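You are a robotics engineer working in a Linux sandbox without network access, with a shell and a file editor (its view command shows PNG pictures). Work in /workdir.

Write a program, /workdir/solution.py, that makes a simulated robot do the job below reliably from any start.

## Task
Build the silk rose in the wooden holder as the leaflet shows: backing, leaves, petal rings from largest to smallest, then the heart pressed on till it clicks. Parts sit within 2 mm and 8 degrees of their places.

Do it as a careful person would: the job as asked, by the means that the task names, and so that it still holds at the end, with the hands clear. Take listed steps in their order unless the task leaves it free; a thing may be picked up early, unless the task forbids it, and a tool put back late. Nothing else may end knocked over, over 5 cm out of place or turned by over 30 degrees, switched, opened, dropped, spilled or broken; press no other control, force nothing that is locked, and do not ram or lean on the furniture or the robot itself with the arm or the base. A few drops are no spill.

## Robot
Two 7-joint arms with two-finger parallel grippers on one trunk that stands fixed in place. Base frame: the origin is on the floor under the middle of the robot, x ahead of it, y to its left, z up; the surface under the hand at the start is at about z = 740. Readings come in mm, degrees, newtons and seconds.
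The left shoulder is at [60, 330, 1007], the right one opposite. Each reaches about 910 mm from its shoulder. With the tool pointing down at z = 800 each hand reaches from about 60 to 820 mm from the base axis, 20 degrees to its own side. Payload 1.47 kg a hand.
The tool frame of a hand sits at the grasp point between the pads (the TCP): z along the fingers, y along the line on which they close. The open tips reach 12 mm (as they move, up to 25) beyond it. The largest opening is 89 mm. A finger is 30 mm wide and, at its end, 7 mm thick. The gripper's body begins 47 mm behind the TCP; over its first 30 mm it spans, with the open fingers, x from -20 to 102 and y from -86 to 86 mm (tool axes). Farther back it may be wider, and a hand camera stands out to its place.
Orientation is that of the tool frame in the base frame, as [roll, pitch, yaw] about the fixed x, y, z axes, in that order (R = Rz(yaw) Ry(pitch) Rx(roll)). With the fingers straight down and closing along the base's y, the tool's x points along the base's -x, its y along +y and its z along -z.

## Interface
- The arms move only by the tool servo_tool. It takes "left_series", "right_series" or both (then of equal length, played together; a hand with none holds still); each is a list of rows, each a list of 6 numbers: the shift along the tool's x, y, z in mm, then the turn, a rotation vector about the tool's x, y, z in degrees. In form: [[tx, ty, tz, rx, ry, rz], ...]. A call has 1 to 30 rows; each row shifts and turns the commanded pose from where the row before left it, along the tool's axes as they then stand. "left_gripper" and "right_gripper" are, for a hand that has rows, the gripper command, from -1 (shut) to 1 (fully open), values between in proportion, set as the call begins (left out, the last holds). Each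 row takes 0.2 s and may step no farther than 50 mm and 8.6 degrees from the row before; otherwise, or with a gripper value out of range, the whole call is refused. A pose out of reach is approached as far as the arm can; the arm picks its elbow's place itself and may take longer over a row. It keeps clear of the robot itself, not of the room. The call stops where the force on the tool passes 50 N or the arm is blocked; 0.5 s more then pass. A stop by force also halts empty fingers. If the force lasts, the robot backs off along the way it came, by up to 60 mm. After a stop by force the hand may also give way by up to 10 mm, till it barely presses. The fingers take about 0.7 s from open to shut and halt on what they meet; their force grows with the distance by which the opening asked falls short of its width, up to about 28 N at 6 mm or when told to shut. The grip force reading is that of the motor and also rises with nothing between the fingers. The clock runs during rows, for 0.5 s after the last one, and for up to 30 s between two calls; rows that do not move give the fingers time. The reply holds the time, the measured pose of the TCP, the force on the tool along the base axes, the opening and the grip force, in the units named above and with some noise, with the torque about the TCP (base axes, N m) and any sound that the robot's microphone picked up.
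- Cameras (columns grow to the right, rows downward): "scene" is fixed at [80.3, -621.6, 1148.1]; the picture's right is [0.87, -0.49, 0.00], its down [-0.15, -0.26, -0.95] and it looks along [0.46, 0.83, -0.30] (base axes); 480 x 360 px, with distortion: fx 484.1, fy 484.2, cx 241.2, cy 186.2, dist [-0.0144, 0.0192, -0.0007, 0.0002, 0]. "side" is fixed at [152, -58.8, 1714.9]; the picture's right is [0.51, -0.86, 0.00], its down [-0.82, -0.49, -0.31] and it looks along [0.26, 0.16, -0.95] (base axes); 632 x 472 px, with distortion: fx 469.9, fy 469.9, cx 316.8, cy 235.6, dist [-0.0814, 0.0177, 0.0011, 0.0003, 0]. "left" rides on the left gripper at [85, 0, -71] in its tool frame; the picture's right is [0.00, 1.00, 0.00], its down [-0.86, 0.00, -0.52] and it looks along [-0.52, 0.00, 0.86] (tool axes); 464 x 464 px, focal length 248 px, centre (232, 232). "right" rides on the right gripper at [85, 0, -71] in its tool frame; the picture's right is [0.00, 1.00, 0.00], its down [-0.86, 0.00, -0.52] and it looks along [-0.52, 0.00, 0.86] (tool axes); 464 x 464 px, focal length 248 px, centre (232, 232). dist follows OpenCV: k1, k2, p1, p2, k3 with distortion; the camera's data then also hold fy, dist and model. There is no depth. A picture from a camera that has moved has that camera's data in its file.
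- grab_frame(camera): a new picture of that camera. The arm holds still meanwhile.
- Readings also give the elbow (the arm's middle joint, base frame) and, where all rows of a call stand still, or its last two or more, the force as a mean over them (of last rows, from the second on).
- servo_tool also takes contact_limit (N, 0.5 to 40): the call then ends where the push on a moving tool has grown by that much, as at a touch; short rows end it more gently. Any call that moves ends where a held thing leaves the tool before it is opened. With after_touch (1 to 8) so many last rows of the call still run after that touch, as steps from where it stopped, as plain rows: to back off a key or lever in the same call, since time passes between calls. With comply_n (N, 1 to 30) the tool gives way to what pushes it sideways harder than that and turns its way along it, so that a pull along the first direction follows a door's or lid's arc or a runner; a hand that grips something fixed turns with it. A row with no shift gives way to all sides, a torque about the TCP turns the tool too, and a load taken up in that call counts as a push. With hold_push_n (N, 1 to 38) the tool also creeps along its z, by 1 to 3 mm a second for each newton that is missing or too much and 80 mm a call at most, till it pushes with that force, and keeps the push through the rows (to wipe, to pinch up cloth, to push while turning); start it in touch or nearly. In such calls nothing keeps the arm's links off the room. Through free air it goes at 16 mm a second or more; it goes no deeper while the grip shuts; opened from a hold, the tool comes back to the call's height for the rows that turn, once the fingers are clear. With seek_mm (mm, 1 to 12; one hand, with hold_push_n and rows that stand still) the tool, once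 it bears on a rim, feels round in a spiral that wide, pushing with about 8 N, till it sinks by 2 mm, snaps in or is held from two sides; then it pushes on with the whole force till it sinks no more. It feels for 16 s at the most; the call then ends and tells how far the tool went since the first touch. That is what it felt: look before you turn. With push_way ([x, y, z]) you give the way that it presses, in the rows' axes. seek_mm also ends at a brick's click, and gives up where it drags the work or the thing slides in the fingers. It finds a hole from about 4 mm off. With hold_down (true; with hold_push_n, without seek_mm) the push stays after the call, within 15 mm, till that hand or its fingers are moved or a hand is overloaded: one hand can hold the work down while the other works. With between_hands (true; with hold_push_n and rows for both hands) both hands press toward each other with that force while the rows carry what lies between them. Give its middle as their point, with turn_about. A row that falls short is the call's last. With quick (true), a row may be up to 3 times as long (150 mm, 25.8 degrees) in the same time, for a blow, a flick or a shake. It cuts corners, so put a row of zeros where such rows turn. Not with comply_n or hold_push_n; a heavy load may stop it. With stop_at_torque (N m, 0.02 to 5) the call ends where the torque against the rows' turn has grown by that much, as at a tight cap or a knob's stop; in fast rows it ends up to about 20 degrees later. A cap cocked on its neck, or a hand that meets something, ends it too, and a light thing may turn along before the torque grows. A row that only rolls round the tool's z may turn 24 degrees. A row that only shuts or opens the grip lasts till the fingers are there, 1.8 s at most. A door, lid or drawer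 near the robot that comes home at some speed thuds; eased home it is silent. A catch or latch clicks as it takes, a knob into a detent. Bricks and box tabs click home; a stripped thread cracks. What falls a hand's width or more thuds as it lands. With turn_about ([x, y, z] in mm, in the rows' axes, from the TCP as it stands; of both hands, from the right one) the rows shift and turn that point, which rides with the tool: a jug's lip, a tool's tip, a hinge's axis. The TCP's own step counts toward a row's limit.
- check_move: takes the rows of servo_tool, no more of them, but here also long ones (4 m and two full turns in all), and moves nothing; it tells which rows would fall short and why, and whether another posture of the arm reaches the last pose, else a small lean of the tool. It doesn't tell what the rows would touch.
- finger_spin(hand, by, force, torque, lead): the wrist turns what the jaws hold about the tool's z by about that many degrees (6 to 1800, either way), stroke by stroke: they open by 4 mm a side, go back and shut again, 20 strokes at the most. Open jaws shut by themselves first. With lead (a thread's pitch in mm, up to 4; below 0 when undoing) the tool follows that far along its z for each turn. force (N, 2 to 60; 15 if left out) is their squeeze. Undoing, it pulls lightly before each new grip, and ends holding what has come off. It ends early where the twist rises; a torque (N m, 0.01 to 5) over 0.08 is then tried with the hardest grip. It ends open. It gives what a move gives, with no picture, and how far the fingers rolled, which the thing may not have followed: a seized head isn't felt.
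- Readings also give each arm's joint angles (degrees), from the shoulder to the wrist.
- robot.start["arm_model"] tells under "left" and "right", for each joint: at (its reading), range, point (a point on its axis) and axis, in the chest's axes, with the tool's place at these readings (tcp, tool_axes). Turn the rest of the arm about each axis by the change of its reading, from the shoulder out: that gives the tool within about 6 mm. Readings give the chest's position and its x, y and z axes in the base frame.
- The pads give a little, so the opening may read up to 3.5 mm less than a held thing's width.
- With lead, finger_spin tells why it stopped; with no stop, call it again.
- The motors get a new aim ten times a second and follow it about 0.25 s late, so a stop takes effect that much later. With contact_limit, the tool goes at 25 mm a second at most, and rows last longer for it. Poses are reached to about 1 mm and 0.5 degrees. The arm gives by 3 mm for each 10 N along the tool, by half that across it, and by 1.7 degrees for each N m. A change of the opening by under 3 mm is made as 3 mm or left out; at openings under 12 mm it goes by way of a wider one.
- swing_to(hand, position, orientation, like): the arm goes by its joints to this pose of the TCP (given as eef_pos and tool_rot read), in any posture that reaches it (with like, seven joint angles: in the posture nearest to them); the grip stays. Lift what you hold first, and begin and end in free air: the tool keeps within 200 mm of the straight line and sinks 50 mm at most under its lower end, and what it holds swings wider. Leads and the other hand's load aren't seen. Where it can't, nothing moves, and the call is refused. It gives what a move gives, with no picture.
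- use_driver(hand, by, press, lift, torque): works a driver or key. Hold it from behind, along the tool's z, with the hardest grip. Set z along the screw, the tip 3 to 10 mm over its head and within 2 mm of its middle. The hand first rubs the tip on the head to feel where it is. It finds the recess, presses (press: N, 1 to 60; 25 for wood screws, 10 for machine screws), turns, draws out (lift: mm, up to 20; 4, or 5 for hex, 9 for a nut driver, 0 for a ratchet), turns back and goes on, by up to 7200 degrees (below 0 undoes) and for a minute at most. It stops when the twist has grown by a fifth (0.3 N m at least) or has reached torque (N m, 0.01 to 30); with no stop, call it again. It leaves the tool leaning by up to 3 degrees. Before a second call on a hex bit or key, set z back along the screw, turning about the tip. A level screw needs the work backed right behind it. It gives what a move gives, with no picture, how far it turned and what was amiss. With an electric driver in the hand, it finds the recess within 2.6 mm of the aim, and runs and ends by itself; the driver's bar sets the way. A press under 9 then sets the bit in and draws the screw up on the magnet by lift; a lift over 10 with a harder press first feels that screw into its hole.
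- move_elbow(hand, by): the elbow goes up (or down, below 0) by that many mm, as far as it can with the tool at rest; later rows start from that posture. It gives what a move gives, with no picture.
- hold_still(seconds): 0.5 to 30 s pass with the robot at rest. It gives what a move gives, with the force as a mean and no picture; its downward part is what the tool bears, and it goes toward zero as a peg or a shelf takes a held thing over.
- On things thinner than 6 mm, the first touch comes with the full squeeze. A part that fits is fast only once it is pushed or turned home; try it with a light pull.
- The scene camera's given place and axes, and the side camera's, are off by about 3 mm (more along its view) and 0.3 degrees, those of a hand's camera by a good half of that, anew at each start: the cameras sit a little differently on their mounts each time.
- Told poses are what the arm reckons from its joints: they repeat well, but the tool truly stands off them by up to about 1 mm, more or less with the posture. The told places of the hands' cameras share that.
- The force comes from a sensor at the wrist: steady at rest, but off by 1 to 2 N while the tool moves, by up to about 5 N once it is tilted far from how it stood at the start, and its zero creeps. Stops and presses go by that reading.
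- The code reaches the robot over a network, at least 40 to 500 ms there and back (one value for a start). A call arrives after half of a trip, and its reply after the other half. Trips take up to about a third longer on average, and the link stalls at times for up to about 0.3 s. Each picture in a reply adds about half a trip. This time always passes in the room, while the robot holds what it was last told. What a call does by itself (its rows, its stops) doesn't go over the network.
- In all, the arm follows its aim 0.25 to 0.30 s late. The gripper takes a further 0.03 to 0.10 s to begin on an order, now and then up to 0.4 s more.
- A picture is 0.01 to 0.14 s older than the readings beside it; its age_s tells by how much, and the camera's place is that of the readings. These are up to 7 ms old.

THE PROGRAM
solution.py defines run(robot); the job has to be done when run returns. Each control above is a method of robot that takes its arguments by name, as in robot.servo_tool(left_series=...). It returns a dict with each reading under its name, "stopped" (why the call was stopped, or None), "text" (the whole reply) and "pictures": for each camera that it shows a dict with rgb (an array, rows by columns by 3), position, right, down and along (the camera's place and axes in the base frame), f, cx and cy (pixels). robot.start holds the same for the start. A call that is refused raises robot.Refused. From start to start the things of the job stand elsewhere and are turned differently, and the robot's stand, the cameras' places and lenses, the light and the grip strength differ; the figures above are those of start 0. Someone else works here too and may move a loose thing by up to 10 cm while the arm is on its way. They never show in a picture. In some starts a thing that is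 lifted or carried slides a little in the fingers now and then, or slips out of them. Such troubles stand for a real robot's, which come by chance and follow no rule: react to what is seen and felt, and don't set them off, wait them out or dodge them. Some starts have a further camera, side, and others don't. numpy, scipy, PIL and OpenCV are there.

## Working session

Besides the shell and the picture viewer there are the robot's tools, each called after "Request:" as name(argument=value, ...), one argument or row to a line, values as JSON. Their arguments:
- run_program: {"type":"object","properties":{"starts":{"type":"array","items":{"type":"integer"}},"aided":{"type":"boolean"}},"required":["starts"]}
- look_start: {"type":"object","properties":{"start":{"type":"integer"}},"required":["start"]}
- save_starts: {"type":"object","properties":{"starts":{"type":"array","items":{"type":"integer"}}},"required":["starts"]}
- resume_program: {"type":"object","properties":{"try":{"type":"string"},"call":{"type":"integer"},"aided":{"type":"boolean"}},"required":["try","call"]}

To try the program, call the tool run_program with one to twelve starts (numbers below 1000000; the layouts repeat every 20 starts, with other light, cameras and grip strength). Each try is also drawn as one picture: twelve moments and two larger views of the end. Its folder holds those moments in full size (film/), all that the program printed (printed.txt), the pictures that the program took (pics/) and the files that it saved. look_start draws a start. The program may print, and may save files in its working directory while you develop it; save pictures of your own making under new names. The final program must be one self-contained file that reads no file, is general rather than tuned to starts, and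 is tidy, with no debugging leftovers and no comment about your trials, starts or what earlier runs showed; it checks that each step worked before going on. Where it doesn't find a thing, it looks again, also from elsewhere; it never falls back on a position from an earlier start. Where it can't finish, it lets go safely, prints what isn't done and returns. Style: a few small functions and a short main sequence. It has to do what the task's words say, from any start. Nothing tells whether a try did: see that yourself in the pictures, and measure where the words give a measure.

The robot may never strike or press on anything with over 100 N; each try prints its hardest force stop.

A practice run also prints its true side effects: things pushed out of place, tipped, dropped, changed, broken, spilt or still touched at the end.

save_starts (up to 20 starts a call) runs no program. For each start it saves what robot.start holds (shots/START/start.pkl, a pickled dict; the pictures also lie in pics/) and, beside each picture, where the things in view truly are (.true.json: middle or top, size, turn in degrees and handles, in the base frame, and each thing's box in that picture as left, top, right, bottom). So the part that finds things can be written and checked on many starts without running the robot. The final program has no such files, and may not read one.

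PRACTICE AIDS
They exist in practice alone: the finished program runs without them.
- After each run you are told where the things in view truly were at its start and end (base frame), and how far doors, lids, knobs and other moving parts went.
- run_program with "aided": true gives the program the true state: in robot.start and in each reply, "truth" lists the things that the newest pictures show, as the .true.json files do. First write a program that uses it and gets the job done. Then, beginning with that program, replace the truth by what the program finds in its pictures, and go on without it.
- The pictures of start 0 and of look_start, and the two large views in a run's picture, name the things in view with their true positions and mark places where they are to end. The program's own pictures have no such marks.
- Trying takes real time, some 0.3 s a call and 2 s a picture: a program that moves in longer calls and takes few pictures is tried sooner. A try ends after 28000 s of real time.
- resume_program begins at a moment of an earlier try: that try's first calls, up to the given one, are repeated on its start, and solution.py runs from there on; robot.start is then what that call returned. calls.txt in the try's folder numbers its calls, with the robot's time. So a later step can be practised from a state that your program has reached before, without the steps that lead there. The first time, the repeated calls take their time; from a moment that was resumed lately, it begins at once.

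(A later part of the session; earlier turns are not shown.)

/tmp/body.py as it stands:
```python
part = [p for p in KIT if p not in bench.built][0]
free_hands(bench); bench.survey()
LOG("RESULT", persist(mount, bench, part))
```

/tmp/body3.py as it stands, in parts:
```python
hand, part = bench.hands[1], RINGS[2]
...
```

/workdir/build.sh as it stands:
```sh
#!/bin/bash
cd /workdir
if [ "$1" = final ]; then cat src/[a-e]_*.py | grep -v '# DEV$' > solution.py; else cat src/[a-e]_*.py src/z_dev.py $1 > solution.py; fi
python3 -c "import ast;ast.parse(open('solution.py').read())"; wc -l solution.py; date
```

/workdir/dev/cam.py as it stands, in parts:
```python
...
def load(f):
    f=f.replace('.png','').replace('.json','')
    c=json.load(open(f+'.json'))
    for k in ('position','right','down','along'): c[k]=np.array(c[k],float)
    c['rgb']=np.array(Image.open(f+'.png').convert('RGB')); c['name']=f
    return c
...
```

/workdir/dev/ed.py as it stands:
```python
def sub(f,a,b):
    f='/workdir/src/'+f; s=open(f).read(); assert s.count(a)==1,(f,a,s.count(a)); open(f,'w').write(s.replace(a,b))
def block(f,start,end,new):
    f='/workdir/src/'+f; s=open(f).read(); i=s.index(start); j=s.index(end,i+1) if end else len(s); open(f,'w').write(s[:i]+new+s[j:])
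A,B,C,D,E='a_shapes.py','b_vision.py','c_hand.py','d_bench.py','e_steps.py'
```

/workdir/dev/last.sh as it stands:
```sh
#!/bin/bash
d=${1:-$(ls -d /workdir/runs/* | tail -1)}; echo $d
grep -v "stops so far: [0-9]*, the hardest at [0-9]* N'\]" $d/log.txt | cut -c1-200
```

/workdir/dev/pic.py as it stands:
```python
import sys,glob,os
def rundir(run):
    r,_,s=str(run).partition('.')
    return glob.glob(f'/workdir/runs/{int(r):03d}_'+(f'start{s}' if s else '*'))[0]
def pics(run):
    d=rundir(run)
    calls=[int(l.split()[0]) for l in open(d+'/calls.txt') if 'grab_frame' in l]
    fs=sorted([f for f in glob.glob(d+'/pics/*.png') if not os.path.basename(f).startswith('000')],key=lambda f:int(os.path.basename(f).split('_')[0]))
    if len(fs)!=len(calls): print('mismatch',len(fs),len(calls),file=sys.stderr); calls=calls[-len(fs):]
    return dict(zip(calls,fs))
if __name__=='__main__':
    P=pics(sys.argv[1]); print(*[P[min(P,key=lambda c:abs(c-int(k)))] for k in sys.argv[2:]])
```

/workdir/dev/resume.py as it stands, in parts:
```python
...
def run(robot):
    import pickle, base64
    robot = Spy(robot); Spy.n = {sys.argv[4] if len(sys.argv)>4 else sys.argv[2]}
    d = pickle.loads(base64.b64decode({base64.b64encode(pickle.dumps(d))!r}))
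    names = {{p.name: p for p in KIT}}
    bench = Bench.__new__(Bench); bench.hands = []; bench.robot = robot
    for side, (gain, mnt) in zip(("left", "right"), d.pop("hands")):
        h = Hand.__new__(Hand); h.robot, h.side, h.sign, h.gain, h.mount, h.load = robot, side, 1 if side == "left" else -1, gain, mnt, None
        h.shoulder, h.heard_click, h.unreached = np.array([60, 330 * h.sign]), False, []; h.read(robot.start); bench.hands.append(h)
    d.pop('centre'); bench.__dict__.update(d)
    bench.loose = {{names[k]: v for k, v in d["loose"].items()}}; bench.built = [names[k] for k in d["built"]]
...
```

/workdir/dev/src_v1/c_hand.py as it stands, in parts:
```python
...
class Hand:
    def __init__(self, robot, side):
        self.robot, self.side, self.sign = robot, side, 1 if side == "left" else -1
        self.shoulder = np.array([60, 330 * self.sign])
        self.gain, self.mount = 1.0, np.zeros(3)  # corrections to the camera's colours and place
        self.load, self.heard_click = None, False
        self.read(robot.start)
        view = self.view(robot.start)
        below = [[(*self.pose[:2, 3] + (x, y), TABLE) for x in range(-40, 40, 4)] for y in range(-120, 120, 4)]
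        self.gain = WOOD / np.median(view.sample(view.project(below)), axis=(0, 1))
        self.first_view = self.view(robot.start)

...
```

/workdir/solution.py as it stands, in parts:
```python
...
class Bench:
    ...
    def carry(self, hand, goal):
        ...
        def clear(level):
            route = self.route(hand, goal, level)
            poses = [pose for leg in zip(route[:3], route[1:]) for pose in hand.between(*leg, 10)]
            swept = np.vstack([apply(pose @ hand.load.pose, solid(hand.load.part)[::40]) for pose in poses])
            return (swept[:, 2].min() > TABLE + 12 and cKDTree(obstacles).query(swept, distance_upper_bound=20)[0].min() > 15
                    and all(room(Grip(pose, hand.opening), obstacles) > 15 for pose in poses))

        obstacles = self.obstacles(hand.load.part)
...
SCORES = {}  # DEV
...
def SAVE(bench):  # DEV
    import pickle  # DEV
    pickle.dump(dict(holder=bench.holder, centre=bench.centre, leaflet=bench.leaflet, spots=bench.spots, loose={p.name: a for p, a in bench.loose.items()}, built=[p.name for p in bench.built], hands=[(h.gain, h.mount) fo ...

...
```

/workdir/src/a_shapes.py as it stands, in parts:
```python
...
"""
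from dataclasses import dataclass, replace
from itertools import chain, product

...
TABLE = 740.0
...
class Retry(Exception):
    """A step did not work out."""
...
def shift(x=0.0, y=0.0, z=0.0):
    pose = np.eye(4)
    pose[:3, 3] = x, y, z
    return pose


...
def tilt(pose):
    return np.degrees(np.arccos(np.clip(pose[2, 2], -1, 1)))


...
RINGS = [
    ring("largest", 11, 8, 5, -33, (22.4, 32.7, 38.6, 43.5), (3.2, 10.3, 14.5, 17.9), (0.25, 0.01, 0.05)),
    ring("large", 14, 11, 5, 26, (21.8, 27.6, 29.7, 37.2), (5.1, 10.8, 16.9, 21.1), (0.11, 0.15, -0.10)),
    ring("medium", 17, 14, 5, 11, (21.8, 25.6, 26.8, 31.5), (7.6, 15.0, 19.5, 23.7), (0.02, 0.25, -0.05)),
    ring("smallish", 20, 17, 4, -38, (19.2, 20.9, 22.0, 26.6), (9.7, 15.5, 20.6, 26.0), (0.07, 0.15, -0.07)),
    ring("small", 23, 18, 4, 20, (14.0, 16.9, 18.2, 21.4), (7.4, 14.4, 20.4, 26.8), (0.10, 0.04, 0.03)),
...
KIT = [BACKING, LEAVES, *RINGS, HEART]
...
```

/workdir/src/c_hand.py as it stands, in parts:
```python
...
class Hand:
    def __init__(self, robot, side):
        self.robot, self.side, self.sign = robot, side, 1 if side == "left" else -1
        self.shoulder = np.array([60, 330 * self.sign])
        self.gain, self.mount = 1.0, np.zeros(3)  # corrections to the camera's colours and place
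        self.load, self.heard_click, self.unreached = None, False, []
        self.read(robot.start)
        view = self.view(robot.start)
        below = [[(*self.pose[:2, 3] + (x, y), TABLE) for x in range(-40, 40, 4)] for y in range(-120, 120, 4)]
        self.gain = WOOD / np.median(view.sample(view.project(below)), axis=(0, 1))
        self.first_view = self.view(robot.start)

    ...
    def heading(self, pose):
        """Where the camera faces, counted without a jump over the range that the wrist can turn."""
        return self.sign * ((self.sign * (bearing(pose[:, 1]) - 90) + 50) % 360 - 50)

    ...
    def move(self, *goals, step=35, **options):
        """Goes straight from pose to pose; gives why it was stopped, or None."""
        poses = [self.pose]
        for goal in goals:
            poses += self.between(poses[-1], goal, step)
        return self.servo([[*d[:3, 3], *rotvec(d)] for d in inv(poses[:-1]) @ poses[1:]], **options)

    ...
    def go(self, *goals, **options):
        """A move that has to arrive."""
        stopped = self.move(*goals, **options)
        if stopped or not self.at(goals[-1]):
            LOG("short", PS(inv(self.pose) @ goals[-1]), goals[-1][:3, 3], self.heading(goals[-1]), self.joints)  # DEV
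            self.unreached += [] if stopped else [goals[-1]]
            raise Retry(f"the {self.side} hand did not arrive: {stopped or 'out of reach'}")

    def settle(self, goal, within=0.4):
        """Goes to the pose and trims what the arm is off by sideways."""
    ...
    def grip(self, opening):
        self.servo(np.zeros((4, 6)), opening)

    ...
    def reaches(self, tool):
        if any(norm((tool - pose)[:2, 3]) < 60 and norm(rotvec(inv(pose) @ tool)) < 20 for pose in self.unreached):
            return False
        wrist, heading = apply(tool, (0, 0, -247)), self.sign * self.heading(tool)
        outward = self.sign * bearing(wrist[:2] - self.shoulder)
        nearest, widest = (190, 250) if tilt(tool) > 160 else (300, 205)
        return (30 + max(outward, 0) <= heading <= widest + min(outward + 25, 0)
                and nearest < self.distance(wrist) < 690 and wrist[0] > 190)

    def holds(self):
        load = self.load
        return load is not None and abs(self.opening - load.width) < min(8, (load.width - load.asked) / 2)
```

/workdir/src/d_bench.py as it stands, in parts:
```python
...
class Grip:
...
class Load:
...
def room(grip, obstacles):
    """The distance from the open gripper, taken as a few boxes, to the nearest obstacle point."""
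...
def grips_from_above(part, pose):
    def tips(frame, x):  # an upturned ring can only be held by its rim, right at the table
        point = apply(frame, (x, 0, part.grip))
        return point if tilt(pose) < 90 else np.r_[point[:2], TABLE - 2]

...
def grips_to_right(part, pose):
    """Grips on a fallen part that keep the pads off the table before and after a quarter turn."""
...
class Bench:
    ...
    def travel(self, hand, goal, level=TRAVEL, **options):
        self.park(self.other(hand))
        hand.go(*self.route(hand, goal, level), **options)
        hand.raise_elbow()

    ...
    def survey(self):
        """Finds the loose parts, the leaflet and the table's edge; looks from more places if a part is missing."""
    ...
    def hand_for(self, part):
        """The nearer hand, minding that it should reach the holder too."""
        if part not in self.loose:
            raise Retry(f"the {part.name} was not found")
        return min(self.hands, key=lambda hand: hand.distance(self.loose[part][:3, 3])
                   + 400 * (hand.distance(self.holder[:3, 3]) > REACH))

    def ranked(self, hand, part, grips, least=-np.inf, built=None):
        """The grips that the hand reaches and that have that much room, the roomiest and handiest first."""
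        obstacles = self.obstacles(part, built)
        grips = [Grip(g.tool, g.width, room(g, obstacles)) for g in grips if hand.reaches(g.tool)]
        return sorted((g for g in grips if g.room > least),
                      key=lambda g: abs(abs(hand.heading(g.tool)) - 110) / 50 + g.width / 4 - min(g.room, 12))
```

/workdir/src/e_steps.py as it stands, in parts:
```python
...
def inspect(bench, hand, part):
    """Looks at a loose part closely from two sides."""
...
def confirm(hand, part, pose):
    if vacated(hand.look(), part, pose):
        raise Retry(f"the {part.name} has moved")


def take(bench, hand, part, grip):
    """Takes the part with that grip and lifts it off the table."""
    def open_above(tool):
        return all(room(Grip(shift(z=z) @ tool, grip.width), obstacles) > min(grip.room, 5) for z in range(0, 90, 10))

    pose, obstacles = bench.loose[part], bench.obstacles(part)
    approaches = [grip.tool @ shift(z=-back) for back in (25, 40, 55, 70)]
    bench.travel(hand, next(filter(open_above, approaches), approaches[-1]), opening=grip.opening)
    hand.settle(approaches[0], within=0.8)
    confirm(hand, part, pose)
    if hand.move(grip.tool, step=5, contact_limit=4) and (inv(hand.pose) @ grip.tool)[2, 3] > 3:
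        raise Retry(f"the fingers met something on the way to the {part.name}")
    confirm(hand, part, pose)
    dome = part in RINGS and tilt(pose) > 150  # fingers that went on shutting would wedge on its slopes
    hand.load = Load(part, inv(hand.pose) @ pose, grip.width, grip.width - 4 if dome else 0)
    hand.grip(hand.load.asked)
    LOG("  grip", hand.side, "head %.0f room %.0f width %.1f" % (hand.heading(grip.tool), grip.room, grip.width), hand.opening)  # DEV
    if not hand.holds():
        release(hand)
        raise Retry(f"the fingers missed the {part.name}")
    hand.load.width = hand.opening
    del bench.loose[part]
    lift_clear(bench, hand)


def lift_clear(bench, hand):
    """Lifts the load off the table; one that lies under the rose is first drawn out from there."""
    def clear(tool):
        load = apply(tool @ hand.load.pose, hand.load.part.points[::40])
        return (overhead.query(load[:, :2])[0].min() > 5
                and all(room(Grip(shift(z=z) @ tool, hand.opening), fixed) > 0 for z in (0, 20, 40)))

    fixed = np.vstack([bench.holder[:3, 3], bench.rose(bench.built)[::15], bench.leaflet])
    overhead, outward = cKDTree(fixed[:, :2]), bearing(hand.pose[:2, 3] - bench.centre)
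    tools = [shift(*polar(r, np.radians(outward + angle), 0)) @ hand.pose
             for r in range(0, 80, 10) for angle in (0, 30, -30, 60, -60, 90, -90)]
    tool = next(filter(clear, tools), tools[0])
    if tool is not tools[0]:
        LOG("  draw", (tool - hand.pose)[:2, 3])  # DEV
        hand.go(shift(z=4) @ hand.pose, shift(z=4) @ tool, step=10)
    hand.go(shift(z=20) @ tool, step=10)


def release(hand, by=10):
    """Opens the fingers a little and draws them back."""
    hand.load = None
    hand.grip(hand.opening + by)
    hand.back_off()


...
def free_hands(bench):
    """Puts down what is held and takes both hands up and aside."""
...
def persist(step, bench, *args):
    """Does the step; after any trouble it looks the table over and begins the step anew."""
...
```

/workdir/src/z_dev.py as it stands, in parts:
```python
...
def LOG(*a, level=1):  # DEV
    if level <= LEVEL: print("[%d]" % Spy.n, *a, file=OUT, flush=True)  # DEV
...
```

```bash
cd /workdir/dev && cat > /tmp/e3.py <<'EOF'
from ed import *
sub(A,"from dataclasses import dataclass, replace\n","from collections import deque\nfrom dataclasses import dataclass, replace\n")
sub(C,"        self.load, self.heard_click, self.unreached = None, False, []\n",
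"        self.load, self.heard_click = None, False\n        self.tried = deque(maxlen=3)  # tool poses that should not be the next choice\n")
sub(C,"            self.unreached += [] if stopped else [goals[-1]]\n","            if not stopped:\n                self.tried.append(goals[-1])\n")
sub(C,"for pose in self.unreached","for pose in self.tried")
sub(D,"np.r_[point[:2], TABLE - 2]","np.r_[point[:2], TABLE - 1.3]")
block(E,"def take(","def lift_clear(",'''def straddle(bench, hand, part, grip, opening):
    """Brings the open fingers round the part: from above as far as there is room, then along their length."""
    def open_above(tool):
        return all(room(Grip(shift(z=z) @ tool, grip.width), obstacles) > min(grip.room, 5) for z in range(0, 90, 10))

    obstacles, approaches = bench.obstacles(part), [grip.tool @ shift(z=-back) for back in (25, 40, 55, 70)]
    bench.travel(hand, next(filter(open_above, approaches), approaches[-1]), opening=opening)
    hand.settle(approaches[0], within=0.8)
    confirm(hand, part, bench.loose[part])
    if hand.move(grip.tool, step=5, contact_limit=4) and (inv(hand.pose) @ grip.tool)[2, 3] > 3:
        raise Retry(f"the fingers met something on the way to the {part.name}")
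    confirm(hand, part, bench.loose[part])


def take(bench, hand, part, grip):
    """Takes the part with that grip and lifts it off the table."""
    wide, narrow = grip.opening, 0
    if part in RINGS and tilt(bench.loose[part]) > 150:  # a long stroke would wedge the fingers on its slopes
        wide, narrow = grip.width + 6, grip.width - 4
        hand.tried.append(grip.tool)
    straddle(bench, hand, part, grip, wide)
    hand.load = Load(part, inv(hand.pose) @ bench.loose[part], grip.width, narrow)
    hand.grip(narrow)
    LOG("  grip", hand.side, "head %.0f room %.0f width %.1f" % (hand.heading(grip.tool), grip.room, grip.width), hand.opening)  # DEV
    if not hand.holds():
        release(hand)
        raise Retry(f"the fingers missed the {part.name}")
    hand.load.width = hand.opening
    del bench.loose[part]
    lift_clear(bench, hand)


''')
sub(E,"    hand.go(shift(z=20) @ tool, step=10)","    hand.go(shift(z=20) @ tool, step=4)")
EOF
PYTHONPATH=. python3 /tmp/e3.py; sed -i 's/h.unreached = np.array(\[60, 330 \* h.sign\]), False, \[\];/h.tried = np.array([60, 330 * h.sign]), False, deque(maxlen=3);/' resume.py; grep -n "tried" resume.py; python3 resume.py 23.42 194 /tmp/body.py 209
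```

```text
14:        h.shoulder, h.heard_click, h.tried = np.array([60, 330 * h.sign]), False, deque(maxlen=3); h.read(robot.start); bench.hands.append(h)
1173 solution.py
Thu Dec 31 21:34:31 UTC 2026
```

Request:
resume_program(
  try="023_start42",
  call=209,
  aided=true,
)

```text
start 42: the program ran to its end; ended at 768 s after 173 calls; force stops 0; side effects: none; picture: runs/043_start42/film.png
truly, at the start (base frame, mm): brooch backing middle [337.0, 117.0, 760.0], turned -171.0 degrees; leaf collar middle [433.0, 331.0, 747.0], turned 21.0 degrees; largest petal ring middle [624.0, -265.0, 750.0], turned -124.0 degrees; large petal ring middle [558.0, 177.0, 752.0], turned -11.0 degrees; medium petal ring middle [507.0, -171.0, 753.0], turned -120.0 degrees; smallish petal ring middle [591.0, 305.0, 754.0], turned -81.0 degrees; small petal ring middle [357.0, -79.0, 754.0], turned 34.0 degrees; smallest petal ring middle [397.0, 24.0, 753.0], turned -151.0 degrees; rose heart middle [466.0, 211.0, 750.0], turned -42.0 degrees
truly, at the end (base frame, mm): brooch backing middle [518.0, 51.0, 785.0], turned -174.0 degrees; leaf collar middle [528.0, 39.0, 780.0], turned 44.0 degrees; largest petal ring middle [517.0, 51.0, 786.0], turned -91.0 degrees; large petal ring middle [518.0, 50.0, 791.0], turned -19.0 degrees; medium petal ring middle [517.0, 50.0, 795.0], turned 127.0 degrees; smallish petal ring middle [591.0, 305.0, 754.0], turned -81.0 degrees; small petal ring middle [357.0, -79.0, 754.0], turned 34.0 degrees; smallest petal ring middle [397.0, 24.0, 753.0], turned -151.0 degrees; rose heart middle [466.0, 211.0, 750.0], turned -42.0 degrees; leaflet middle [741.0, 50.0, 873.0], turned -90.0 degrees; brown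 stock box middle [762.0, 500.0, 769.0], turned -91.0 degrees
mount: the right hand did not arrive: stopped in row 3 (right hand): the held thing left the tool; the commanded pose is now the measured one
mount: the right hand did not arrive: stopped in row 16 (right hand): the held thing left the tool; the commanded pose is now the measured one
mount: the right hand did not arrive: stopped in row 4 (right hand): the held thing left the tool; the commanded pose is now the measured one
mount: the right hand did not arrive: stopped in row 5 (right hand): the held thing left the tool; the commanded pose is now the measured one
mount: the right hand did not arrive: stopped in row 5 (right hand): the held thing left the tool; the commanded pose is now the measured one
```

```bash
cd /workdir && dev/last.sh | grep -v "survey\|short"; cd dev;  python3 resume.py 38.70 286 /tmp/body.py 300
```

```text
/workdir/runs/043_start42
[223] medium petal ring [ 549.5 -111.2  763.7] yaw 172.4 tilt 179.2 0.85 moved 0 [([550.0, -111.0, 753.0], 130.0, 179, [739.0, 766.0])]
[229]   grip right head -98 room 18 width 62.1 61.0
[230]    ! ['stopped in row 3 (right hand): the held thing left the tool; the commanded pose is now the measured one']
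[230] RETRY mount the right hand did not arrive: stopped in row 3 (right hand): the held thing left the tool; the commanded pose is now the measured one
[246] medium petal ring [ 547.7 -113.6  763.9] yaw 174.5 tilt 179.5 0.84 moved 1 [([549.0, -114.0, 753.0], 132.0, 179, [739.0, 766.0])]
[252]   grip right head -131 room 28 width 62.1 61.0
[254]    ! ['stopped in row 16 (right hand): the held thing left the tool; the commanded pose is now the measured one']
[254] RETRY mount the right hand did not arrive: stopped in row 16 (right hand): the held thing left the tool; the commanded pose is now the measured one
[270] medium petal ring [581.2 -86.1 763.4] yaw 162.3 tilt 179.4 0.84 moved 1 [([583.0, -86.0, 753.0], 120.0, 179, [739.0, 766.0])]
[276]   grip right head -36 room 17 width 62.1 60.3
[277]    ! ['stopped in row 4 (right hand): the held thing left the tool; the commanded pose is now the measured one']
[277] RETRY mount the right hand did not arrive: stopped in row 4 (right hand): the held thing left the tool; the commanded pose is now the measured one
[294] medium petal ring [583.4 -87.6 763.9] yaw 164.9 tilt 179.5 0.84 moved 1 [([585.0, -88.0, 753.0], 123.0, 179, [739.0, 766.0])]
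[300]   grip right head -69 room 4 width 62.1 60.3
[301]    ! ['stopped in row 5 (right hand): the held thing left the tool; the commanded pose is now the measured one']
[301] RETRY mount the right hand did not arrive: stopped in row 5 (right hand): the held thing left the tool; the commanded pose is now the measured one
[317] medium petal ring [584.4 -85.6 763.5] yaw 165.6 tilt 179.8 0.84 moved 1 [([586.0, -85.0, 753.0], 123.0, 179, [739.0, 766.0])]
[323]   grip right head -104 room 4 width 62.1 60.7
[324]    ! ['stopped in row 5 (right hand): the held thing left the tool; the commanded pose is now the measured one']
[324] RETRY mount the right hand did not arrive: stopped in row 5 (right hand): the held thing left the tool; the commanded pose is now the measured one
[344] medium petal ring [583.5 -86.5 763.6] yaw 168.3 tilt 178.7 0.85 moved 2 [([585.0, -87.0, 753.0], 126.0, 179, [739.0, 766.0])]
[350]   grip right head -138 room 7 width 62.1 61.0
[355]   laid [ 550.5 -111.   776.5] yaw 170.9 tilt 107.3 head -110 room 24 -0.4
[361] medium petal ring [ 537.7 -124.9  739.8] yaw 9.5 tilt 0.2 0.92 moved 19 [([538.0, -125.0, 753.0], 124.0, 0, [740.0, 766.0])]
[367]   grip right head -117 room 34 width 62.1 62.5
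[370]   held [-0.7  0.  -0.5] yaw -0.4 tilt 1.4 0.72 62.5 [479.5 -26.6 840.3] yaw 10.0 tilt 1.0 [([480.0, -27.0, 853.0], 125.0, 0, [840.0, 867.0])]
[370]   post area 69
[370]   aim [0.2 0.2]
[375]   lowered [0.8 0.5 6. ] entry 22.5 [0.2, 0.2, -0.1]
[376]     [([518.0, 50.0, 801.0], 126.0, 1, [788.0, 815.0])]
[382]     after [([517.0, 50.0, 795.0], 127.0, 0, [782.0, 808.0])]
[382]   post area 70
[382]   rim 0.194 3
[382] RESULT True
1173 solution.py
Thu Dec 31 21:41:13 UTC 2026
```

Request:
resume_program(
  try="038_start70",
  call=300,
  aided=true,
)

```text
start 70: the program ran to its end; ended at 2568 s after 445 calls; force stops 4, the hardest at 50 N; side effects: none; picture: runs/044_start70/film.png
truly, at the start (base frame, mm): brooch backing middle [275.0, 276.0, 760.0], turned 20.0 degrees; leaf collar middle [381.0, 157.0, 747.0], turned -93.0 degrees; largest petal ring middle [388.0, -289.0, 750.0], turned -5.0 degrees; large petal ring middle [332.0, -27.0, 752.0], turned 146.0 degrees; medium petal ring middle [305.0, -165.0, 753.0], turned -50.0 degrees; smallish petal ring middle [522.0, 253.0, 754.0], turned 138.0 degrees; small petal ring middle [467.0, -127.0, 754.0], turned -72.0 degrees; smallest petal ring middle [464.0, -201.0, 753.0], turned 15.0 degrees; rose heart middle [454.0, -11.0, 750.0], turned -167.0 degrees; leaflet middle [649.0, -60.0, 873.0], turned -90.0 degrees; brown stock box middle [662.0, 400.0, 769.0], turned -91.0 degrees
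truly, at the end (base frame, mm): brooch backing middle [417.0, -50.0, 785.0], turned 18.0 degrees; leaf collar middle [402.0, -50.0, 780.0], turned -91.0 degrees; largest petal ring middle [417.0, -51.0, 786.0], turned -19.0 degrees; large petal ring middle [356.0, -353.0, 752.0], turned -3.0 degrees; medium petal ring middle [305.0, -165.0, 753.0], turned -50.0 degrees; smallish petal ring middle [522.0, 253.0, 754.0], turned 138.0 degrees; small petal ring middle [494.0, -195.0, 754.0], turned 4.0 degrees; smallest petal ring middle [463.0, -201.0, 753.0], turned 17.0 degrees; rose heart middle [376.0, 42.0, 750.0], turned 115.0 degrees; leaflet middle [649.0, -60.0, 873.0], turned -90.0 degrees; brown stock box middle [662.0, 400.0, 769.0], turned -91.0 degrees
mount: the right hand did not arrive: stopped in row 4 (right hand): the held thing left the tool; the commanded pose is now the measured one
mount: the left hand did not arrive: stopped in row 3 (left hand): the held thing left the tool; the commanded pose is now the measured one
mount: the fingers missed the large petal ring
mount: the right hand did not arrive: stopped in row 6 (right hand): the held thing left the tool; the commanded pose is now the measured one
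mount: the large petal ring has moved
mount: the right hand did not arrive: stopped in row 5 (right hand): the held thing left the tool; the commanded pose is now the measured one
mount: the right hand did not arrive: stopped in row 4 (right hand): the force on the tool passed its limit at 50 N (the readings are from after the stop); the commanded pose is now the measured one
mount: the right hand did not arrive: stopped in row 3 (right hand): the force on the tool passed its limit at 50 N (the readings are from after the stop); the commanded pose is now the measured one
mount: the right hand did not arrive: stopped in row 3 (right hand): the force on the tool passed its limit at 50 N (the readings are from after the stop); the commanded pose is now the measured one
mount: the right hand did not arrive: stopped in row 5 (right hand): the held thing left the tool; the commanded pose is now the measured one
mount: the right hand did not arrive: stopped in row 2 (right hand): the force on the tool passed its limit at 50 N (the readings are from after the stop); the commanded pose is now the measured one
mount: the large petal ring is not seen in its place
```

```bash
cd /workdir && dev/last.sh | grep -v "survey\|short"
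```

```text
/workdir/runs/044_start70
[325] large petal ring [293.6 -91.7 760.9] yaw 121.7 tilt 179.8 0.81 moved 0 [([293.0, -92.0, 751.0], 22.0, 179, [739.0, 764.0])]
[331]   grip right head -112 room 13 width 72.3 70.8
[332]    ! ['stopped in row 4 (right hand): the held thing left the tool; the commanded pose is now the measured one']
[332] RETRY mount the right hand did not arrive: stopped in row 4 (right hand): the held thing left the tool; the commanded pose is now the measured one
[358] large petal ring [295.7 -92.2 760.6] yaw 122.2 tilt 179.8 0.81 moved 0 [([294.0, -92.0, 751.0], 22.0, 179, [739.0, 764.0])]
[358]   aside grips_from_above lean 0
[365]   grip left head 68 room 14 width 72.3 70.5
[366]    ! ['stopped in row 3 (left hand): the held thing left the tool; the commanded pose is now the measured one']
[366] RETRY mount the left hand did not arrive: stopped in row 3 (left hand): the held thing left the tool; the commanded pose is now the measured one
[402] large petal ring [296.9 -93.1 760.7] yaw -164.8 tilt 179.4 0.81 moved 0 [([296.0, -93.0, 751.0], 23.0, 179, [739.0, 764.0])]
[402]   aside grips_all_round lean 20
[408]   grip right head -90 room 14 width 59.4 62.4
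[410] RETRY mount the fingers missed the large petal ring
[435] large petal ring [299.  -90.3 760.6] yaw -165.7 tilt 179.7 0.80 moved 0 [([298.0, -90.0, 751.0], 22.0, 179, [739.0, 764.0])]
[435]   aside grips_all_round lean 35
[441]   grip right head -45 room 11 width 60.7 62.1
[442]    ! ['stopped in row 6 (right hand): the held thing left the tool; the commanded pose is now the measured one']
[442] RETRY mount the right hand did not arrive: stopped in row 6 (right hand): the held thing left the tool; the commanded pose is now the measured one
[468] large petal ring [305.2 -95.7 760.6] yaw -167.6 tilt 179.8 0.80 moved 0 [([304.0, -96.0, 751.0], 20.0, 179, [739.0, 764.0])]
[468]   aside grips_all_round lean 20
[471] RETRY mount the large petal ring has moved
[506] large petal ring [308.5 -18.7 760.8] yaw -164.7 tilt 179.7 0.81 moved 0 [([308.0, -19.0, 751.0], 23.0, 179, [739.0, 764.0])]
[512]   grip right head -39 room 17 width 72.3 70.5
[513]    ! ['stopped in row 5 (right hand): the held thing left the tool; the commanded pose is now the measured one']
[513] RETRY mount the right hand did not arrive: stopped in row 5 (right hand): the held thing left the tool; the commanded pose is now the measured one
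[550] large petal ring [307.7 -14.9 760.6] yaw 126.6 tilt 179.8 0.80 moved 0 [([306.0, -15.0, 751.0], 27.0, 179, [739.0, 764.0])]
[556]   grip right head -179 room 12 width 72.3 71.1
[557]    ! ['stops so far: 1, the hardest at 50 N', 'stopped in row 4 (right hand): the force on the tool passed its limit at 50 N (the readings are from after the']
[557] RETRY mount the right hand did not arrive: stopped in row 4 (right hand): the force on the tool passed its limit at 50 N (the readings are from after the stop); the commanded pose is now the mea
[583] large petal ring [309.2 -16.7 760.3] yaw 126.7 tilt 179.3 0.79 moved 0 [([308.0, -17.0, 751.0], 27.0, 179, [739.0, 764.0])]
[590]   grip right head -215 room 12 width 72.3 70.5
[591]    ! ['stops so far: 2, the hardest at 50 N', 'stopped in row 3 (right hand): the force on the tool passed its limit at 50 N (the readings are from after the']
[591] RETRY mount the right hand did not arrive: stopped in row 3 (right hand): the force on the tool passed its limit at 50 N (the readings are from after the stop); the commanded pose is now the mea
[626] large petal ring [312.3 -11.4 761.3] yaw 127.8 tilt 179.4 0.79 moved 0 [([311.0, -12.0, 751.0], 28.0, 179, [739.0, 764.0])]
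[632]   grip right head -70 room 8 width 72.3 70.5
[633]    ! ['stops so far: 3, the hardest at 50 N', 'stopped in row 3 (right hand): the force on the tool passed its limit at 50 N (the readings are from after the']
[633] RETRY mount the right hand did not arrive: stopped in row 3 (right hand): the force on the tool passed its limit at 50 N (the readings are from after the stop); the commanded pose is now the mea
[669] large petal ring [311.9 -10.  760.9] yaw -159.4 tilt 179.6 0.81 moved 0 [([311.0, -10.0, 751.0], 28.0, 179, [739.0, 764.0])]
[675]   grip right head -33 room 7 width 72.3 70.5
[676]    ! ['stops so far: 3, the hardest at 50 N', 'stopped in row 5 (right hand): the held thing left the tool; the commanded pose is now the measured one']
[676] RETRY mount the right hand did not arrive: stopped in row 5 (right hand): the held thing left the tool; the commanded pose is now the measured one
[700] large petal ring [312.   -6.2 761.3] yaw 131.4 tilt 179.3 0.80 moved 0 [([311.0, -7.0, 751.0], 31.0, 179, [739.0, 764.0])]
[706]   grip right head -175 room 15 width 72.3 70.8
[707]    ! ['stops so far: 4, the hardest at 50 N', 'stopped in row 2 (right hand): the force on the tool passed its limit at 50 N (the readings are from after the']
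[707] RETRY mount the right hand did not arrive: stopped in row 2 (right hand): the force on the tool passed its limit at 50 N (the readings are from after the stop); the commanded pose is now the mea
[711]   laid [279.4  62.7 763.6] yaw 131.4 tilt 179.3 head -175 room 40 2.1
[745]     after [([356.0, -353.0, 752.0], -3.0, 0, [740.0, 763.0])]
[745]   post area 55
[745]   rim 0.017 10
[745] RETRY mount the large petal ring is not seen in its place
[745] RESULT False
```

```bash
cd /workdir/dev && cat > /tmp/e4.py <<'EOF'
from ed import *
sub(E,'''    if part in RINGS and tilt(bench.loose[part]) > 150:  # a long stroke would wedge the fingers on its slopes
        wide, narrow = grip.width + 6, grip.width - 4
''','''    if part in RINGS and tilt(bench.loose[part]) > 150:
        if part in RINGS[:2]:
            raise Retry(f"the {part.name} lies upside down, and its rim is too flat for a safe grip")
        wide, narrow = grip.width + 6, grip.width - 4  # a longer stroke would wedge the fingers on its slopes
''')
EOF
PYTHONPATH=. python3 /tmp/e4.py
cat > /tmp/body4.py <<'EOF'
part = [p for p in KIT if p not in bench.built][0]
free_hands(bench); bench.survey()
for k in range(10):
    hand = bench.hand_for(part); inspect(bench, hand, part); pose = bench.loose[part]
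    if tilt(pose) < 150: break
    try:
        take(bench, hand, part, bench.ranked(hand, part, grips_to_right(part, pose), 7)[0]); LOG("HELD", hand.holds())
        hand.move(shift(z=-21) @ hand.pose, step=2, contact_limit=3)
    except Retry as e: LOG("LOST", e)
    release(hand); bench.loose[part] = pose
LOG("RESULT", persist(mount, bench, part))
EOF
python3 resume.py 38.61 352 /tmp/body4.py 366
```

```text
1183 solution.py
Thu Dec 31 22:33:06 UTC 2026
```

Request:
resume_program(
  try="038_start61",
  call=366,
  aided=true,
)

```text
start 61: the program ran to its end; ended at 1120 s after 185 calls; force stops 0; side effects: none; picture: runs/045_start61/film.png
truly, at the start (base frame, mm): brooch backing middle [599.0, 121.0, 760.0], turned 177.0 degrees; leaf collar middle [420.0, 317.0, 747.0], turned -77.0 degrees; largest petal ring middle [545.0, -334.0, 750.0], turned -51.0 degrees; large petal ring middle [415.0, 89.0, 752.0], turned 132.0 degrees; medium petal ring middle [428.0, -261.0, 753.0], turned 93.0 degrees; smallish petal ring middle [634.0, 311.0, 754.0], turned -115.0 degrees; small petal ring middle [584.0, -86.0, 754.0], turned 23.0 degrees; smallest petal ring middle [353.0, -75.0, 753.0], turned -53.0 degrees; rose heart middle [571.0, 60.0, 750.0], turned -151.0 degrees; leaflet middle [746.0, 10.0, 873.0], turned -89.0 degrees; large yellow ribbon reel middle [762.0, -450.0, 753.0], turned -70.0 degrees
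truly, at the end (base frame, mm): brooch backing middle [516.0, 0.0, 785.0], turned -112.0 degrees; leaf collar middle [501.0, 1.0, 780.0], turned -91.0 degrees; largest petal ring middle [516.0, -1.0, 785.0], turned -20.0 degrees; large petal ring middle [517.0, 0.0, 791.0], turned 126.0 degrees; medium petal ring middle [516.0, 0.0, 795.0], turned 126.0 degrees; smallish petal ring middle [516.0, 0.0, 799.0], turned -88.0 degrees; small petal ring middle [516.0, 1.0, 802.0], turned 91.0 degrees; smallest petal ring middle [517.0, 0.0, 805.0], turned 30.0 degrees; rose heart middle [520.0, 106.0, 750.0], turned -70.0 degrees; leaflet middle [746.0, 10.0, 873.0], turned -89.0 degrees; large yellow ribbon reel middle [762.0, -450.0, 753.0], turned -70.0 degrees
```

```bash
cd /workdir && dev/last.sh | grep "HELD\|LOST\|RESULT\|stops so\|RETRY" | cut -c1-150; cd dev;  python3 resume.py 23.52 325 /tmp/body4.py 340
```

```text
[388] HELD True
[402] HELD True
[416] HELD True
[430] HELD True
[442] HELD True
[455] HELD True
[469] HELD True
[485] HELD True
[497] HELD True
[509] HELD True
[551] RESULT True
1183 solution.py
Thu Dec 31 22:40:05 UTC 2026
```

Request:
resume_program(
  try="023_start52",
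  call=340,
  aided=true,
)

```text
start 52: the program crashed; ended at 802 s after 60 calls; force stops 0; side effects: none; picture: runs/046_start52/film.png
truly, at the start (base frame, mm): brooch backing middle [489.0, -83.0, 760.0], turned -118.0 degrees; leaf collar middle [372.0, 175.0, 747.0], turned 159.0 degrees; largest petal ring middle [534.0, -340.0, 750.0], turned 128.0 degrees; large petal ring middle [340.0, -34.0, 752.0], turned -117.0 degrees; medium petal ring middle [365.0, -256.0, 753.0], turned 44.0 degrees; smallish petal ring middle [524.0, 265.0, 754.0], turned -41.0 degrees; small petal ring middle [482.0, -170.0, 754.0], turned 150.0 degrees; smallest petal ring middle [238.0, -209.0, 753.0], turned -71.0 degrees; rose heart middle [312.0, -336.0, 750.0], turned -104.0 degrees; leaflet middle [640.0, -29.0, 873.0], turned -87.0 degrees; large yellow ribbon reel middle [662.0, -500.0, 753.0], turned -70.0 degrees
truly, at the end (base frame, mm): brooch backing middle [418.0, -50.0, 785.0], turned -91.0 degrees; leaf collar middle [426.0, -37.0, 780.0], turned 150.0 degrees; largest petal ring middle [419.0, -50.0, 786.0], turned 126.0 degrees; large petal ring middle [417.0, -49.0, 791.0], turned -155.0 degrees; medium petal ring middle [417.0, -50.0, 795.0], turned 55.0 degrees; smallish petal ring middle [443.0, 118.0, 754.0], turned -48.0 degrees; small petal ring middle [482.0, -170.0, 754.0], turned 150.0 degrees; smallest petal ring middle [238.0, -209.0, 753.0], turned -71.0 degrees; rose heart middle [312.0, -336.0, 750.0], turned -104.0 degrees; leaflet middle [640.0, -29.0, 873.0], turned -87.0 degrees; large yellow ribbon reel middle [662.0, -500.0, 753.0], turned -70.0 degrees; brown stock box middle [662.0, 400.0,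 769.0], turned -91.0 degrees
Traceback (most recent call last):
  File "solution.py", line 1179, in run
    take(bench, hand, part, bench.ranked(hand, part, grips_to_right(part, pose), 7)[0]); LOG("HELD", hand.holds())
                            ~~~~~~~~~~~~~~~~~~~~~~~~~~~~~~~~~~~~~~~~~~~~~~~~~~~~~~~^^^
IndexError: list index out of range
```

```bash
cd /workdir && dev/last.sh | grep "HELD\|LOST\|RESULT\|stops so\|RETRY" | cut -c1-150; cd dev;  python3 resume.py 38.60 526 /tmp/body.py 541
```

```text
[363] HELD True
[378] HELD True
[393] HELD True
1175 solution.py
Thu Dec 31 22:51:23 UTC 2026
```

Request:
resume_program(
  try="038_start60",
  call=541,
  aided=true,
)

```text
start 60: the program ran to its end; ended at 1117 s after 61 calls; force stops 0; side effects: none; picture: runs/047_start60/film.png
truly, at the start (base frame, mm): brooch backing middle [581.0, 115.0, 760.0], turned -103.0 degrees; leaf collar middle [398.0, 362.0, 747.0], turned 36.0 degrees; largest petal ring middle [517.0, -105.0, 750.0], turned -103.0 degrees; large petal ring middle [540.0, 285.0, 752.0], turned 175.0 degrees; medium petal ring middle [428.0, 69.0, 753.0], turned 155.0 degrees; smallish petal ring middle [578.0, 390.0, 754.0], turned 70.0 degrees; small petal ring middle [348.0, -31.0, 754.0], turned -145.0 degrees; smallest petal ring middle [414.0, -26.0, 753.0], turned -165.0 degrees; rose heart middle [580.0, 33.0, 750.0], turned 18.0 degrees; leaflet middle [736.0, 99.0, 873.0], turned -92.0 degrees
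truly, at the end (base frame, mm): brooch backing middle [517.0, 100.0, 785.0], turned -109.0 degrees; leaf collar middle [502.0, 100.0, 780.0], turned -88.0 degrees; largest petal ring middle [516.0, 101.0, 785.0], turned -88.0 degrees; large petal ring middle [518.0, 100.0, 791.0], turned 56.0 degrees; medium petal ring middle [517.0, 100.0, 795.0], turned 128.0 degrees; smallish petal ring middle [517.0, 100.0, 799.0], turned 93.0 degrees; small petal ring middle [516.0, 100.0, 802.0], turned -87.0 degrees; smallest petal ring middle [517.0, 100.0, 805.0], turned 156.0 degrees; rose heart middle [517.0, 100.0, 812.0], turned 146.0 degrees; leaflet middle [736.0, 99.0, 873.0], turned -92.0 degrees; brown stock box middle [762.0, 550.0, 769.0], turned -91.0 degrees
```

```bash
cd /workdir && dev/last.sh | cut -c1-170; cd dev;  python3 resume.py 38.66 429 /tmp/body.py 445
```

```text
/workdir/runs/047_start60
[552] survey missing [] low 0.88 leaflet [ 636.7 -109.4  740.   648.3  306.7  740. ] 408
[557] heart [448.7   2.1 748.9] yaw 135.1 tilt 90.1 0.88 moved 1 [([460.0, -10.0, 750.0], 29.0, 92, [738.0, 763.0])]
[563]   grip left head 130 room 23 width 17.7 19.6
[567]   laid [478.3 -10.7 740.3] yaw -20.0 tilt 0.5 head 160 room 17 0.2
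[575] heart [475.5 -10.9 739.7] yaw 5.7 tilt 0.1 0.80 moved 3 [([476.0, -10.0, 756.0], 148.0, 0, [740.0, 772.0])]
[582]   grip right head -114 room 20 width 17.5 19.6
[585]   held [ 0.6  0.8 -0.1] yaw 0.9 tilt 0.7 0.78 19.6 [475.4  27.  829.9] yaw 1.2 tilt 0.4 [([476.0, 27.0, 846.0], 142.0, 0, [830.0, 862.0])]
[585]   post area 53
[585]   aim [-0.  -0.3]
[590]   lowered [0.3 0.3 1.2] entry 8.5 [0.3, 0.9, 3.7]
[591]     [([517.0, 100.0, 814.0], 141.0, 0, [798.0, 830.0])]
[601]    ! ['heard: snap']
[601] pressed 8 [ 0.2  0.4 -0.8] [ 0.6  0.8 -1.9]
[602] RESULT True
1175 solution.py
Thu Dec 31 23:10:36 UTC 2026
```

Request:
resume_program(
  try="038_start66",
  call=445,
  aided=true,
)

```text
start 66: the program ran to its end; ended at 959 s after 101 calls; force stops 0; side effects: none; picture: runs/048_start66/film.png
truly, at the start (base frame, mm): brooch backing middle [447.0, -30.0, 760.0], turned -133.0 degrees; leaf collar middle [290.0, 302.0, 747.0], turned -25.0 degrees; largest petal ring middle [432.0, -137.0, 750.0], turned 138.0 degrees; large petal ring middle [389.0, 154.0, 752.0], turned -16.0 degrees; medium petal ring middle [283.0, 70.0, 753.0], turned 88.0 degrees; smallish petal ring middle [460.0, 288.0, 754.0], turned -145.0 degrees; small petal ring middle [501.0, 173.0, 754.0], turned 76.0 degrees; smallest petal ring middle [260.0, 162.0, 753.0], turned -86.0 degrees; rose heart middle [364.0, 3.0, 750.0], turned 157.0 degrees; leaflet middle [641.0, 96.0, 873.0], turned -90.0 degrees
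truly, at the end (base frame, mm): brooch backing middle [417.0, 100.0, 785.0], turned -136.0 degrees; leaf collar middle [402.0, 101.0, 780.0], turned -93.0 degrees; largest petal ring middle [418.0, 100.0, 785.0], turned 121.0 degrees; large petal ring middle [417.0, 100.0, 791.0], turned -20.0 degrees; medium petal ring middle [417.0, 100.0, 795.0], turned 123.0 degrees; smallish petal ring middle [418.0, 99.0, 799.0], turned 180.0 degrees; small petal ring middle [418.0, 100.0, 802.0], turned 180.0 degrees; smallest petal ring middle [417.0, 99.0, 805.0], turned -88.0 degrees; rose heart middle [417.0, 100.0, 812.0], turned 163.0 degrees; leaflet middle [641.0, 96.0, 873.0], turned -90.0 degrees; brown stock box middle [662.0, 550.0, 769.0], turned -91.0 degrees
mount: the left hand did not arrive: out of reach
```

```bash
cd /workdir && dev/last.sh | cut -c1-170
```

```text
/workdir/runs/048_start66
[459] survey missing [] low 0.87 leaflet [ 547.9 -114.8  740.   546.8  303.3  740. ] 418
[464] heart [350.9   6.3 749.2] yaw 158.0 tilt 90.0 0.88 moved 2 [([354.0, -11.0, 750.0], -156.0, 92, [738.0, 763.0])]
[465] short [21.1 -0.  29.3] yaw -0.3 tilt 0.4 [359.  -37.1 791.6] 100.55515354111412 [58.3, 36.6, -1.5, 89.7, -11.7, 86.9, -18.7]
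[465] RETRY mount the left hand did not arrive: out of reach
[476] survey missing [] low 0.86 leaflet [ 548.2 -114.8  740.   547.2  307.3  740. ] 418
[481] heart [350.9   6.5 748.8] yaw 149.1 tilt 90.1 0.87 moved 2 [([354.0, -11.0, 750.0], -156.0, 92, [738.0, 763.0])]
[487]   grip left head 101 room 23 width 17.8 19.6
[490]   laid [359.2  24.7 748.5] yaw -15.2 tilt 90.0 head 80 room 24 0.1
[496] heart [358.5  25.  749. ] yaw 108.2 tilt 90.1 0.88 moved 1 [([356.0, 8.0, 750.0], 178.0, 92, [737.0, 763.0])]
[502]   grip left head 79 room 42 width 17.7 19.6
[505]   laid [415.9 -31.1 739.5] yaw -20.4 tilt 0.1 head 160 room 15 -0.6
[513] heart [415.  -31.9 739.4] yaw 9.5 tilt 0.1 0.85 moved 1 [([414.0, -31.0, 756.0], 176.0, 0, [740.0, 772.0])]
[519]   grip right head -111 room 20 width 17.5 19.1
[522]   held [ 0.1  0.7 -0.3] yaw 1.4 tilt 0.4 0.49 19.1 [374.2  26.5 830.4] yaw 0.5 tilt 0.7 [([373.0, 27.0, 847.0], 166.0, 1, [831.0, 863.0])]
[522]   post area 77
[522]   aim [-0.5  0.1]
[527]   lowered [0.3 0.  0.5] entry 8.5 [0.4, 0.2, 1.5]
[528]     [([417.0, 100.0, 813.0], 164.0, 0, [797.0, 829.0])]
[545]    ! ['heard: snap']
[545] pressed 8 [ 0.3  1.2 -0.5] [ 0.4  1.2 -1.8]
[546] RESULT True
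```

```bash
cd /workdir/dev;  python3 resume.py 23.49 419 /tmp/body.py 419
```

```text
1175 solution.py
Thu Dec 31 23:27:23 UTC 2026
```

Request:
resume_program(
  try="023_start49",
  call=419,
  aided=true,
)

```text
start 49: the program ran to its end; ended at 933 s after 92 calls; force stops 0; side effects: none; picture: runs/049_start49/film.png
truly, at the start (base frame, mm): brooch backing middle [379.0, -118.0, 760.0], turned -65.0 degrees; leaf collar middle [418.0, 400.0, 747.0], turned 77.0 degrees; largest petal ring middle [646.0, -256.0, 750.0], turned -80.0 degrees; large petal ring middle [344.0, 1.0, 752.0], turned 83.0 degrees; medium petal ring middle [479.0, -227.0, 753.0], turned 124.0 degrees; smallish petal ring middle [473.0, 272.0, 754.0], turned 8.0 degrees; small petal ring middle [496.0, 147.0, 754.0], turned -157.0 degrees; smallest petal ring middle [378.0, -188.0, 753.0], turned 132.0 degrees; rose heart middle [426.0, 23.0, 750.0], turned 167.0 degrees; large yellow ribbon reel middle [712.0, -400.0, 753.0], turned -70.0 degrees; leaflet middle [666.0, 48.0, 873.0], turned -93.0 degrees
truly, at the end (base frame, mm): brooch backing middle [467.0, 50.0, 785.0], turned 163.0 degrees; leaf collar middle [475.0, 37.0, 780.0], turned 33.0 degrees; largest petal ring middle [466.0, 50.0, 785.0], turned -92.0 degrees; large petal ring middle [468.0, 49.0, 791.0], turned 55.0 degrees; medium petal ring middle [468.0, 49.0, 795.0], turned -163.0 degrees; smallish petal ring middle [467.0, 50.0, 799.0], turned 1.0 degrees; small petal ring middle [467.0, 49.0, 802.0], turned -89.0 degrees; smallest petal ring middle [467.0, 50.0, 805.0], turned 153.0 degrees; rose heart middle [467.0, 50.0, 812.0], turned -107.0 degrees; leaflet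 middle [680.0, 59.0, 873.0], turned -89.0 degrees; brown stock box middle [712.0, 500.0, 769.0], turned -91.0 degrees
```

```bash
cd /workdir && dev/last.sh | cut -c1-170; ./build.sh final; grep -n "LOG\|DEV\|\.reply\|SCORES\|SAVE\|Spy" solution.py; awk 'length>120{print FILENAME": "FNR": "length}' solution.py; python3 -m pyflakes solution.py 2>&1 | head
```

```text
/workdir/runs/049_start49
[429] survey missing [] low 0.82 leaflet [ 589.3 -153.6  740.   585.5  268.4  740. ] 401
[434] heart [446.2  14.1 748.4] yaw -145.5 tilt 90.0 0.65 moved 2 [([429.0, 16.0, 750.0], -99.0, 92, [735.0, 765.0])]
[434]   aside grips_all_round lean 35
[440]   grip left head 60 room 5 width 33.1 32.8
[440]   draw [-6.9 -7.3]
[444]   laid [439.8 -42.7 748.2] yaw 106.9 tilt 90.0 head 60 room 40 -0.2
[451] heart [439.7 -39.8 749. ] yaw -7.8 tilt 90.0 0.85 moved 3 [([424.0, -38.0, 750.0], -99.0, 92, [736.0, 764.0])]
[457]   grip right head -95 room 7 width 30.5 32.0
[460]   laid [ 435.9 -109.7  749.4] yaw 108.4 tilt 89.8 head -130 room 19 1.0
[466] heart [ 433.6 -114.2  749.1] yaw 54.8 tilt 90.0 0.82 moved 5 [([422.0, -103.0, 750.0], -132.0, 92, [735.0, 765.0])]
[473]   grip right head -41 room 33 width 17.7 19.6
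[476]   laid [ 404.6 -100.2  740.3] yaw 120.1 tilt 0.3 head -60 room 62 0.3
[482] heart [ 405.5 -101.6  739.7] yaw 1.6 tilt 0.1 0.79 moved 2 [([405.0, -101.0, 756.0], -108.0, 0, [740.0, 772.0])]
[488]   grip right head -118 room 28 width 17.5 19.6
[491]   held [1.1 0.9 0.5] yaw -1.7 tilt 1.2 0.62 19.6 [423.1 -23.4 830.7] yaw -1.9 tilt 1.3 [([422.0, -24.0, 846.0], -110.0, 1, [830.0, 862.0])]
[491]   post area 41
[491]   aim [-0.2 -0.3]
[497]   lowered [ 0.4 -0.2  2.6] entry 8.5 [0.2, 0.6, 0.9]
[498]     [([466.0, 49.0, 814.0], -108.0, 1, [798.0, 830.0])]
[510]    ! ['heard: snap']
[510] pressed 8 [ 0.7 -0.1 -0.4] [ 1.1  0.4 -1.6]
[511] RESULT True
1104 solution.py
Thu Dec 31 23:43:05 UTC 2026
solution.py: 716: 125
python3.13: No module named pyflakes
```

```bash
cd /workdir/dev && cat > /tmp/e5.py <<'EOF'
from ed import *
sub(D,'''            return (swept[:, 2].min() > TABLE + 12 and cKDTree(obstacles).query(swept, distance_upper_bound=20)[0].min() > 15
''','''            return (swept[:, 2].min() > TABLE + 12
                    and cKDTree(obstacles).query(swept, distance_upper_bound=20)[0].min() > 15
''')
EOF
PYTHONPATH=. python3 /tmp/e5.py; cd ..; ./build.sh final; grep -c "LOG\|DEV\|\.reply\|SCORES\|SAVE\|Spy" solution.py; awk 'length>120{print FILENAME": "FNR": "length}' solution.py; cp solution.py dev/final_v2.py; rm -rf dev/src_v2; cp -r src dev/src_v2; tail -32 solution.py
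```

```text
1105 solution.py
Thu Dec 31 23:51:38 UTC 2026
0
            if hand.opening > 2:
                lay_down(bench, hand, hand.pose[:3, 3], [hand.pose])
        hand.load = None
    for hand in bench.hands:
        bench.park(hand)


def persist(step, bench, *args):
    """Does the step; after any trouble it looks the table over and begins the step anew."""
    for attempt in range(12):
        try:
            if attempt:
                free_hands(bench)
                bench.survey()
            step(bench, *args)
            return True
        except (Retry, bench.robot.Refused) as trouble:
            print(f"{step.__name__}: {trouble}")
    return False


def run(robot):
    bench = Bench(robot)
    built = (persist(find_holder, bench)
             and all(persist(calibrate, bench, hand) for hand in bench.hands)
             and persist(Bench.survey, bench)
             and all(persist(clear_away, bench, part) for part in RINGS + [HEART])
             and all(persist(mount, bench, part) for part in KIT))
    if not built:
        print("Not done:", ", ".join(part.name for part in KIT if part not in bench.built))
    if not persist(free_hands, bench):
        print("Not done: taking the hands clear")
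```

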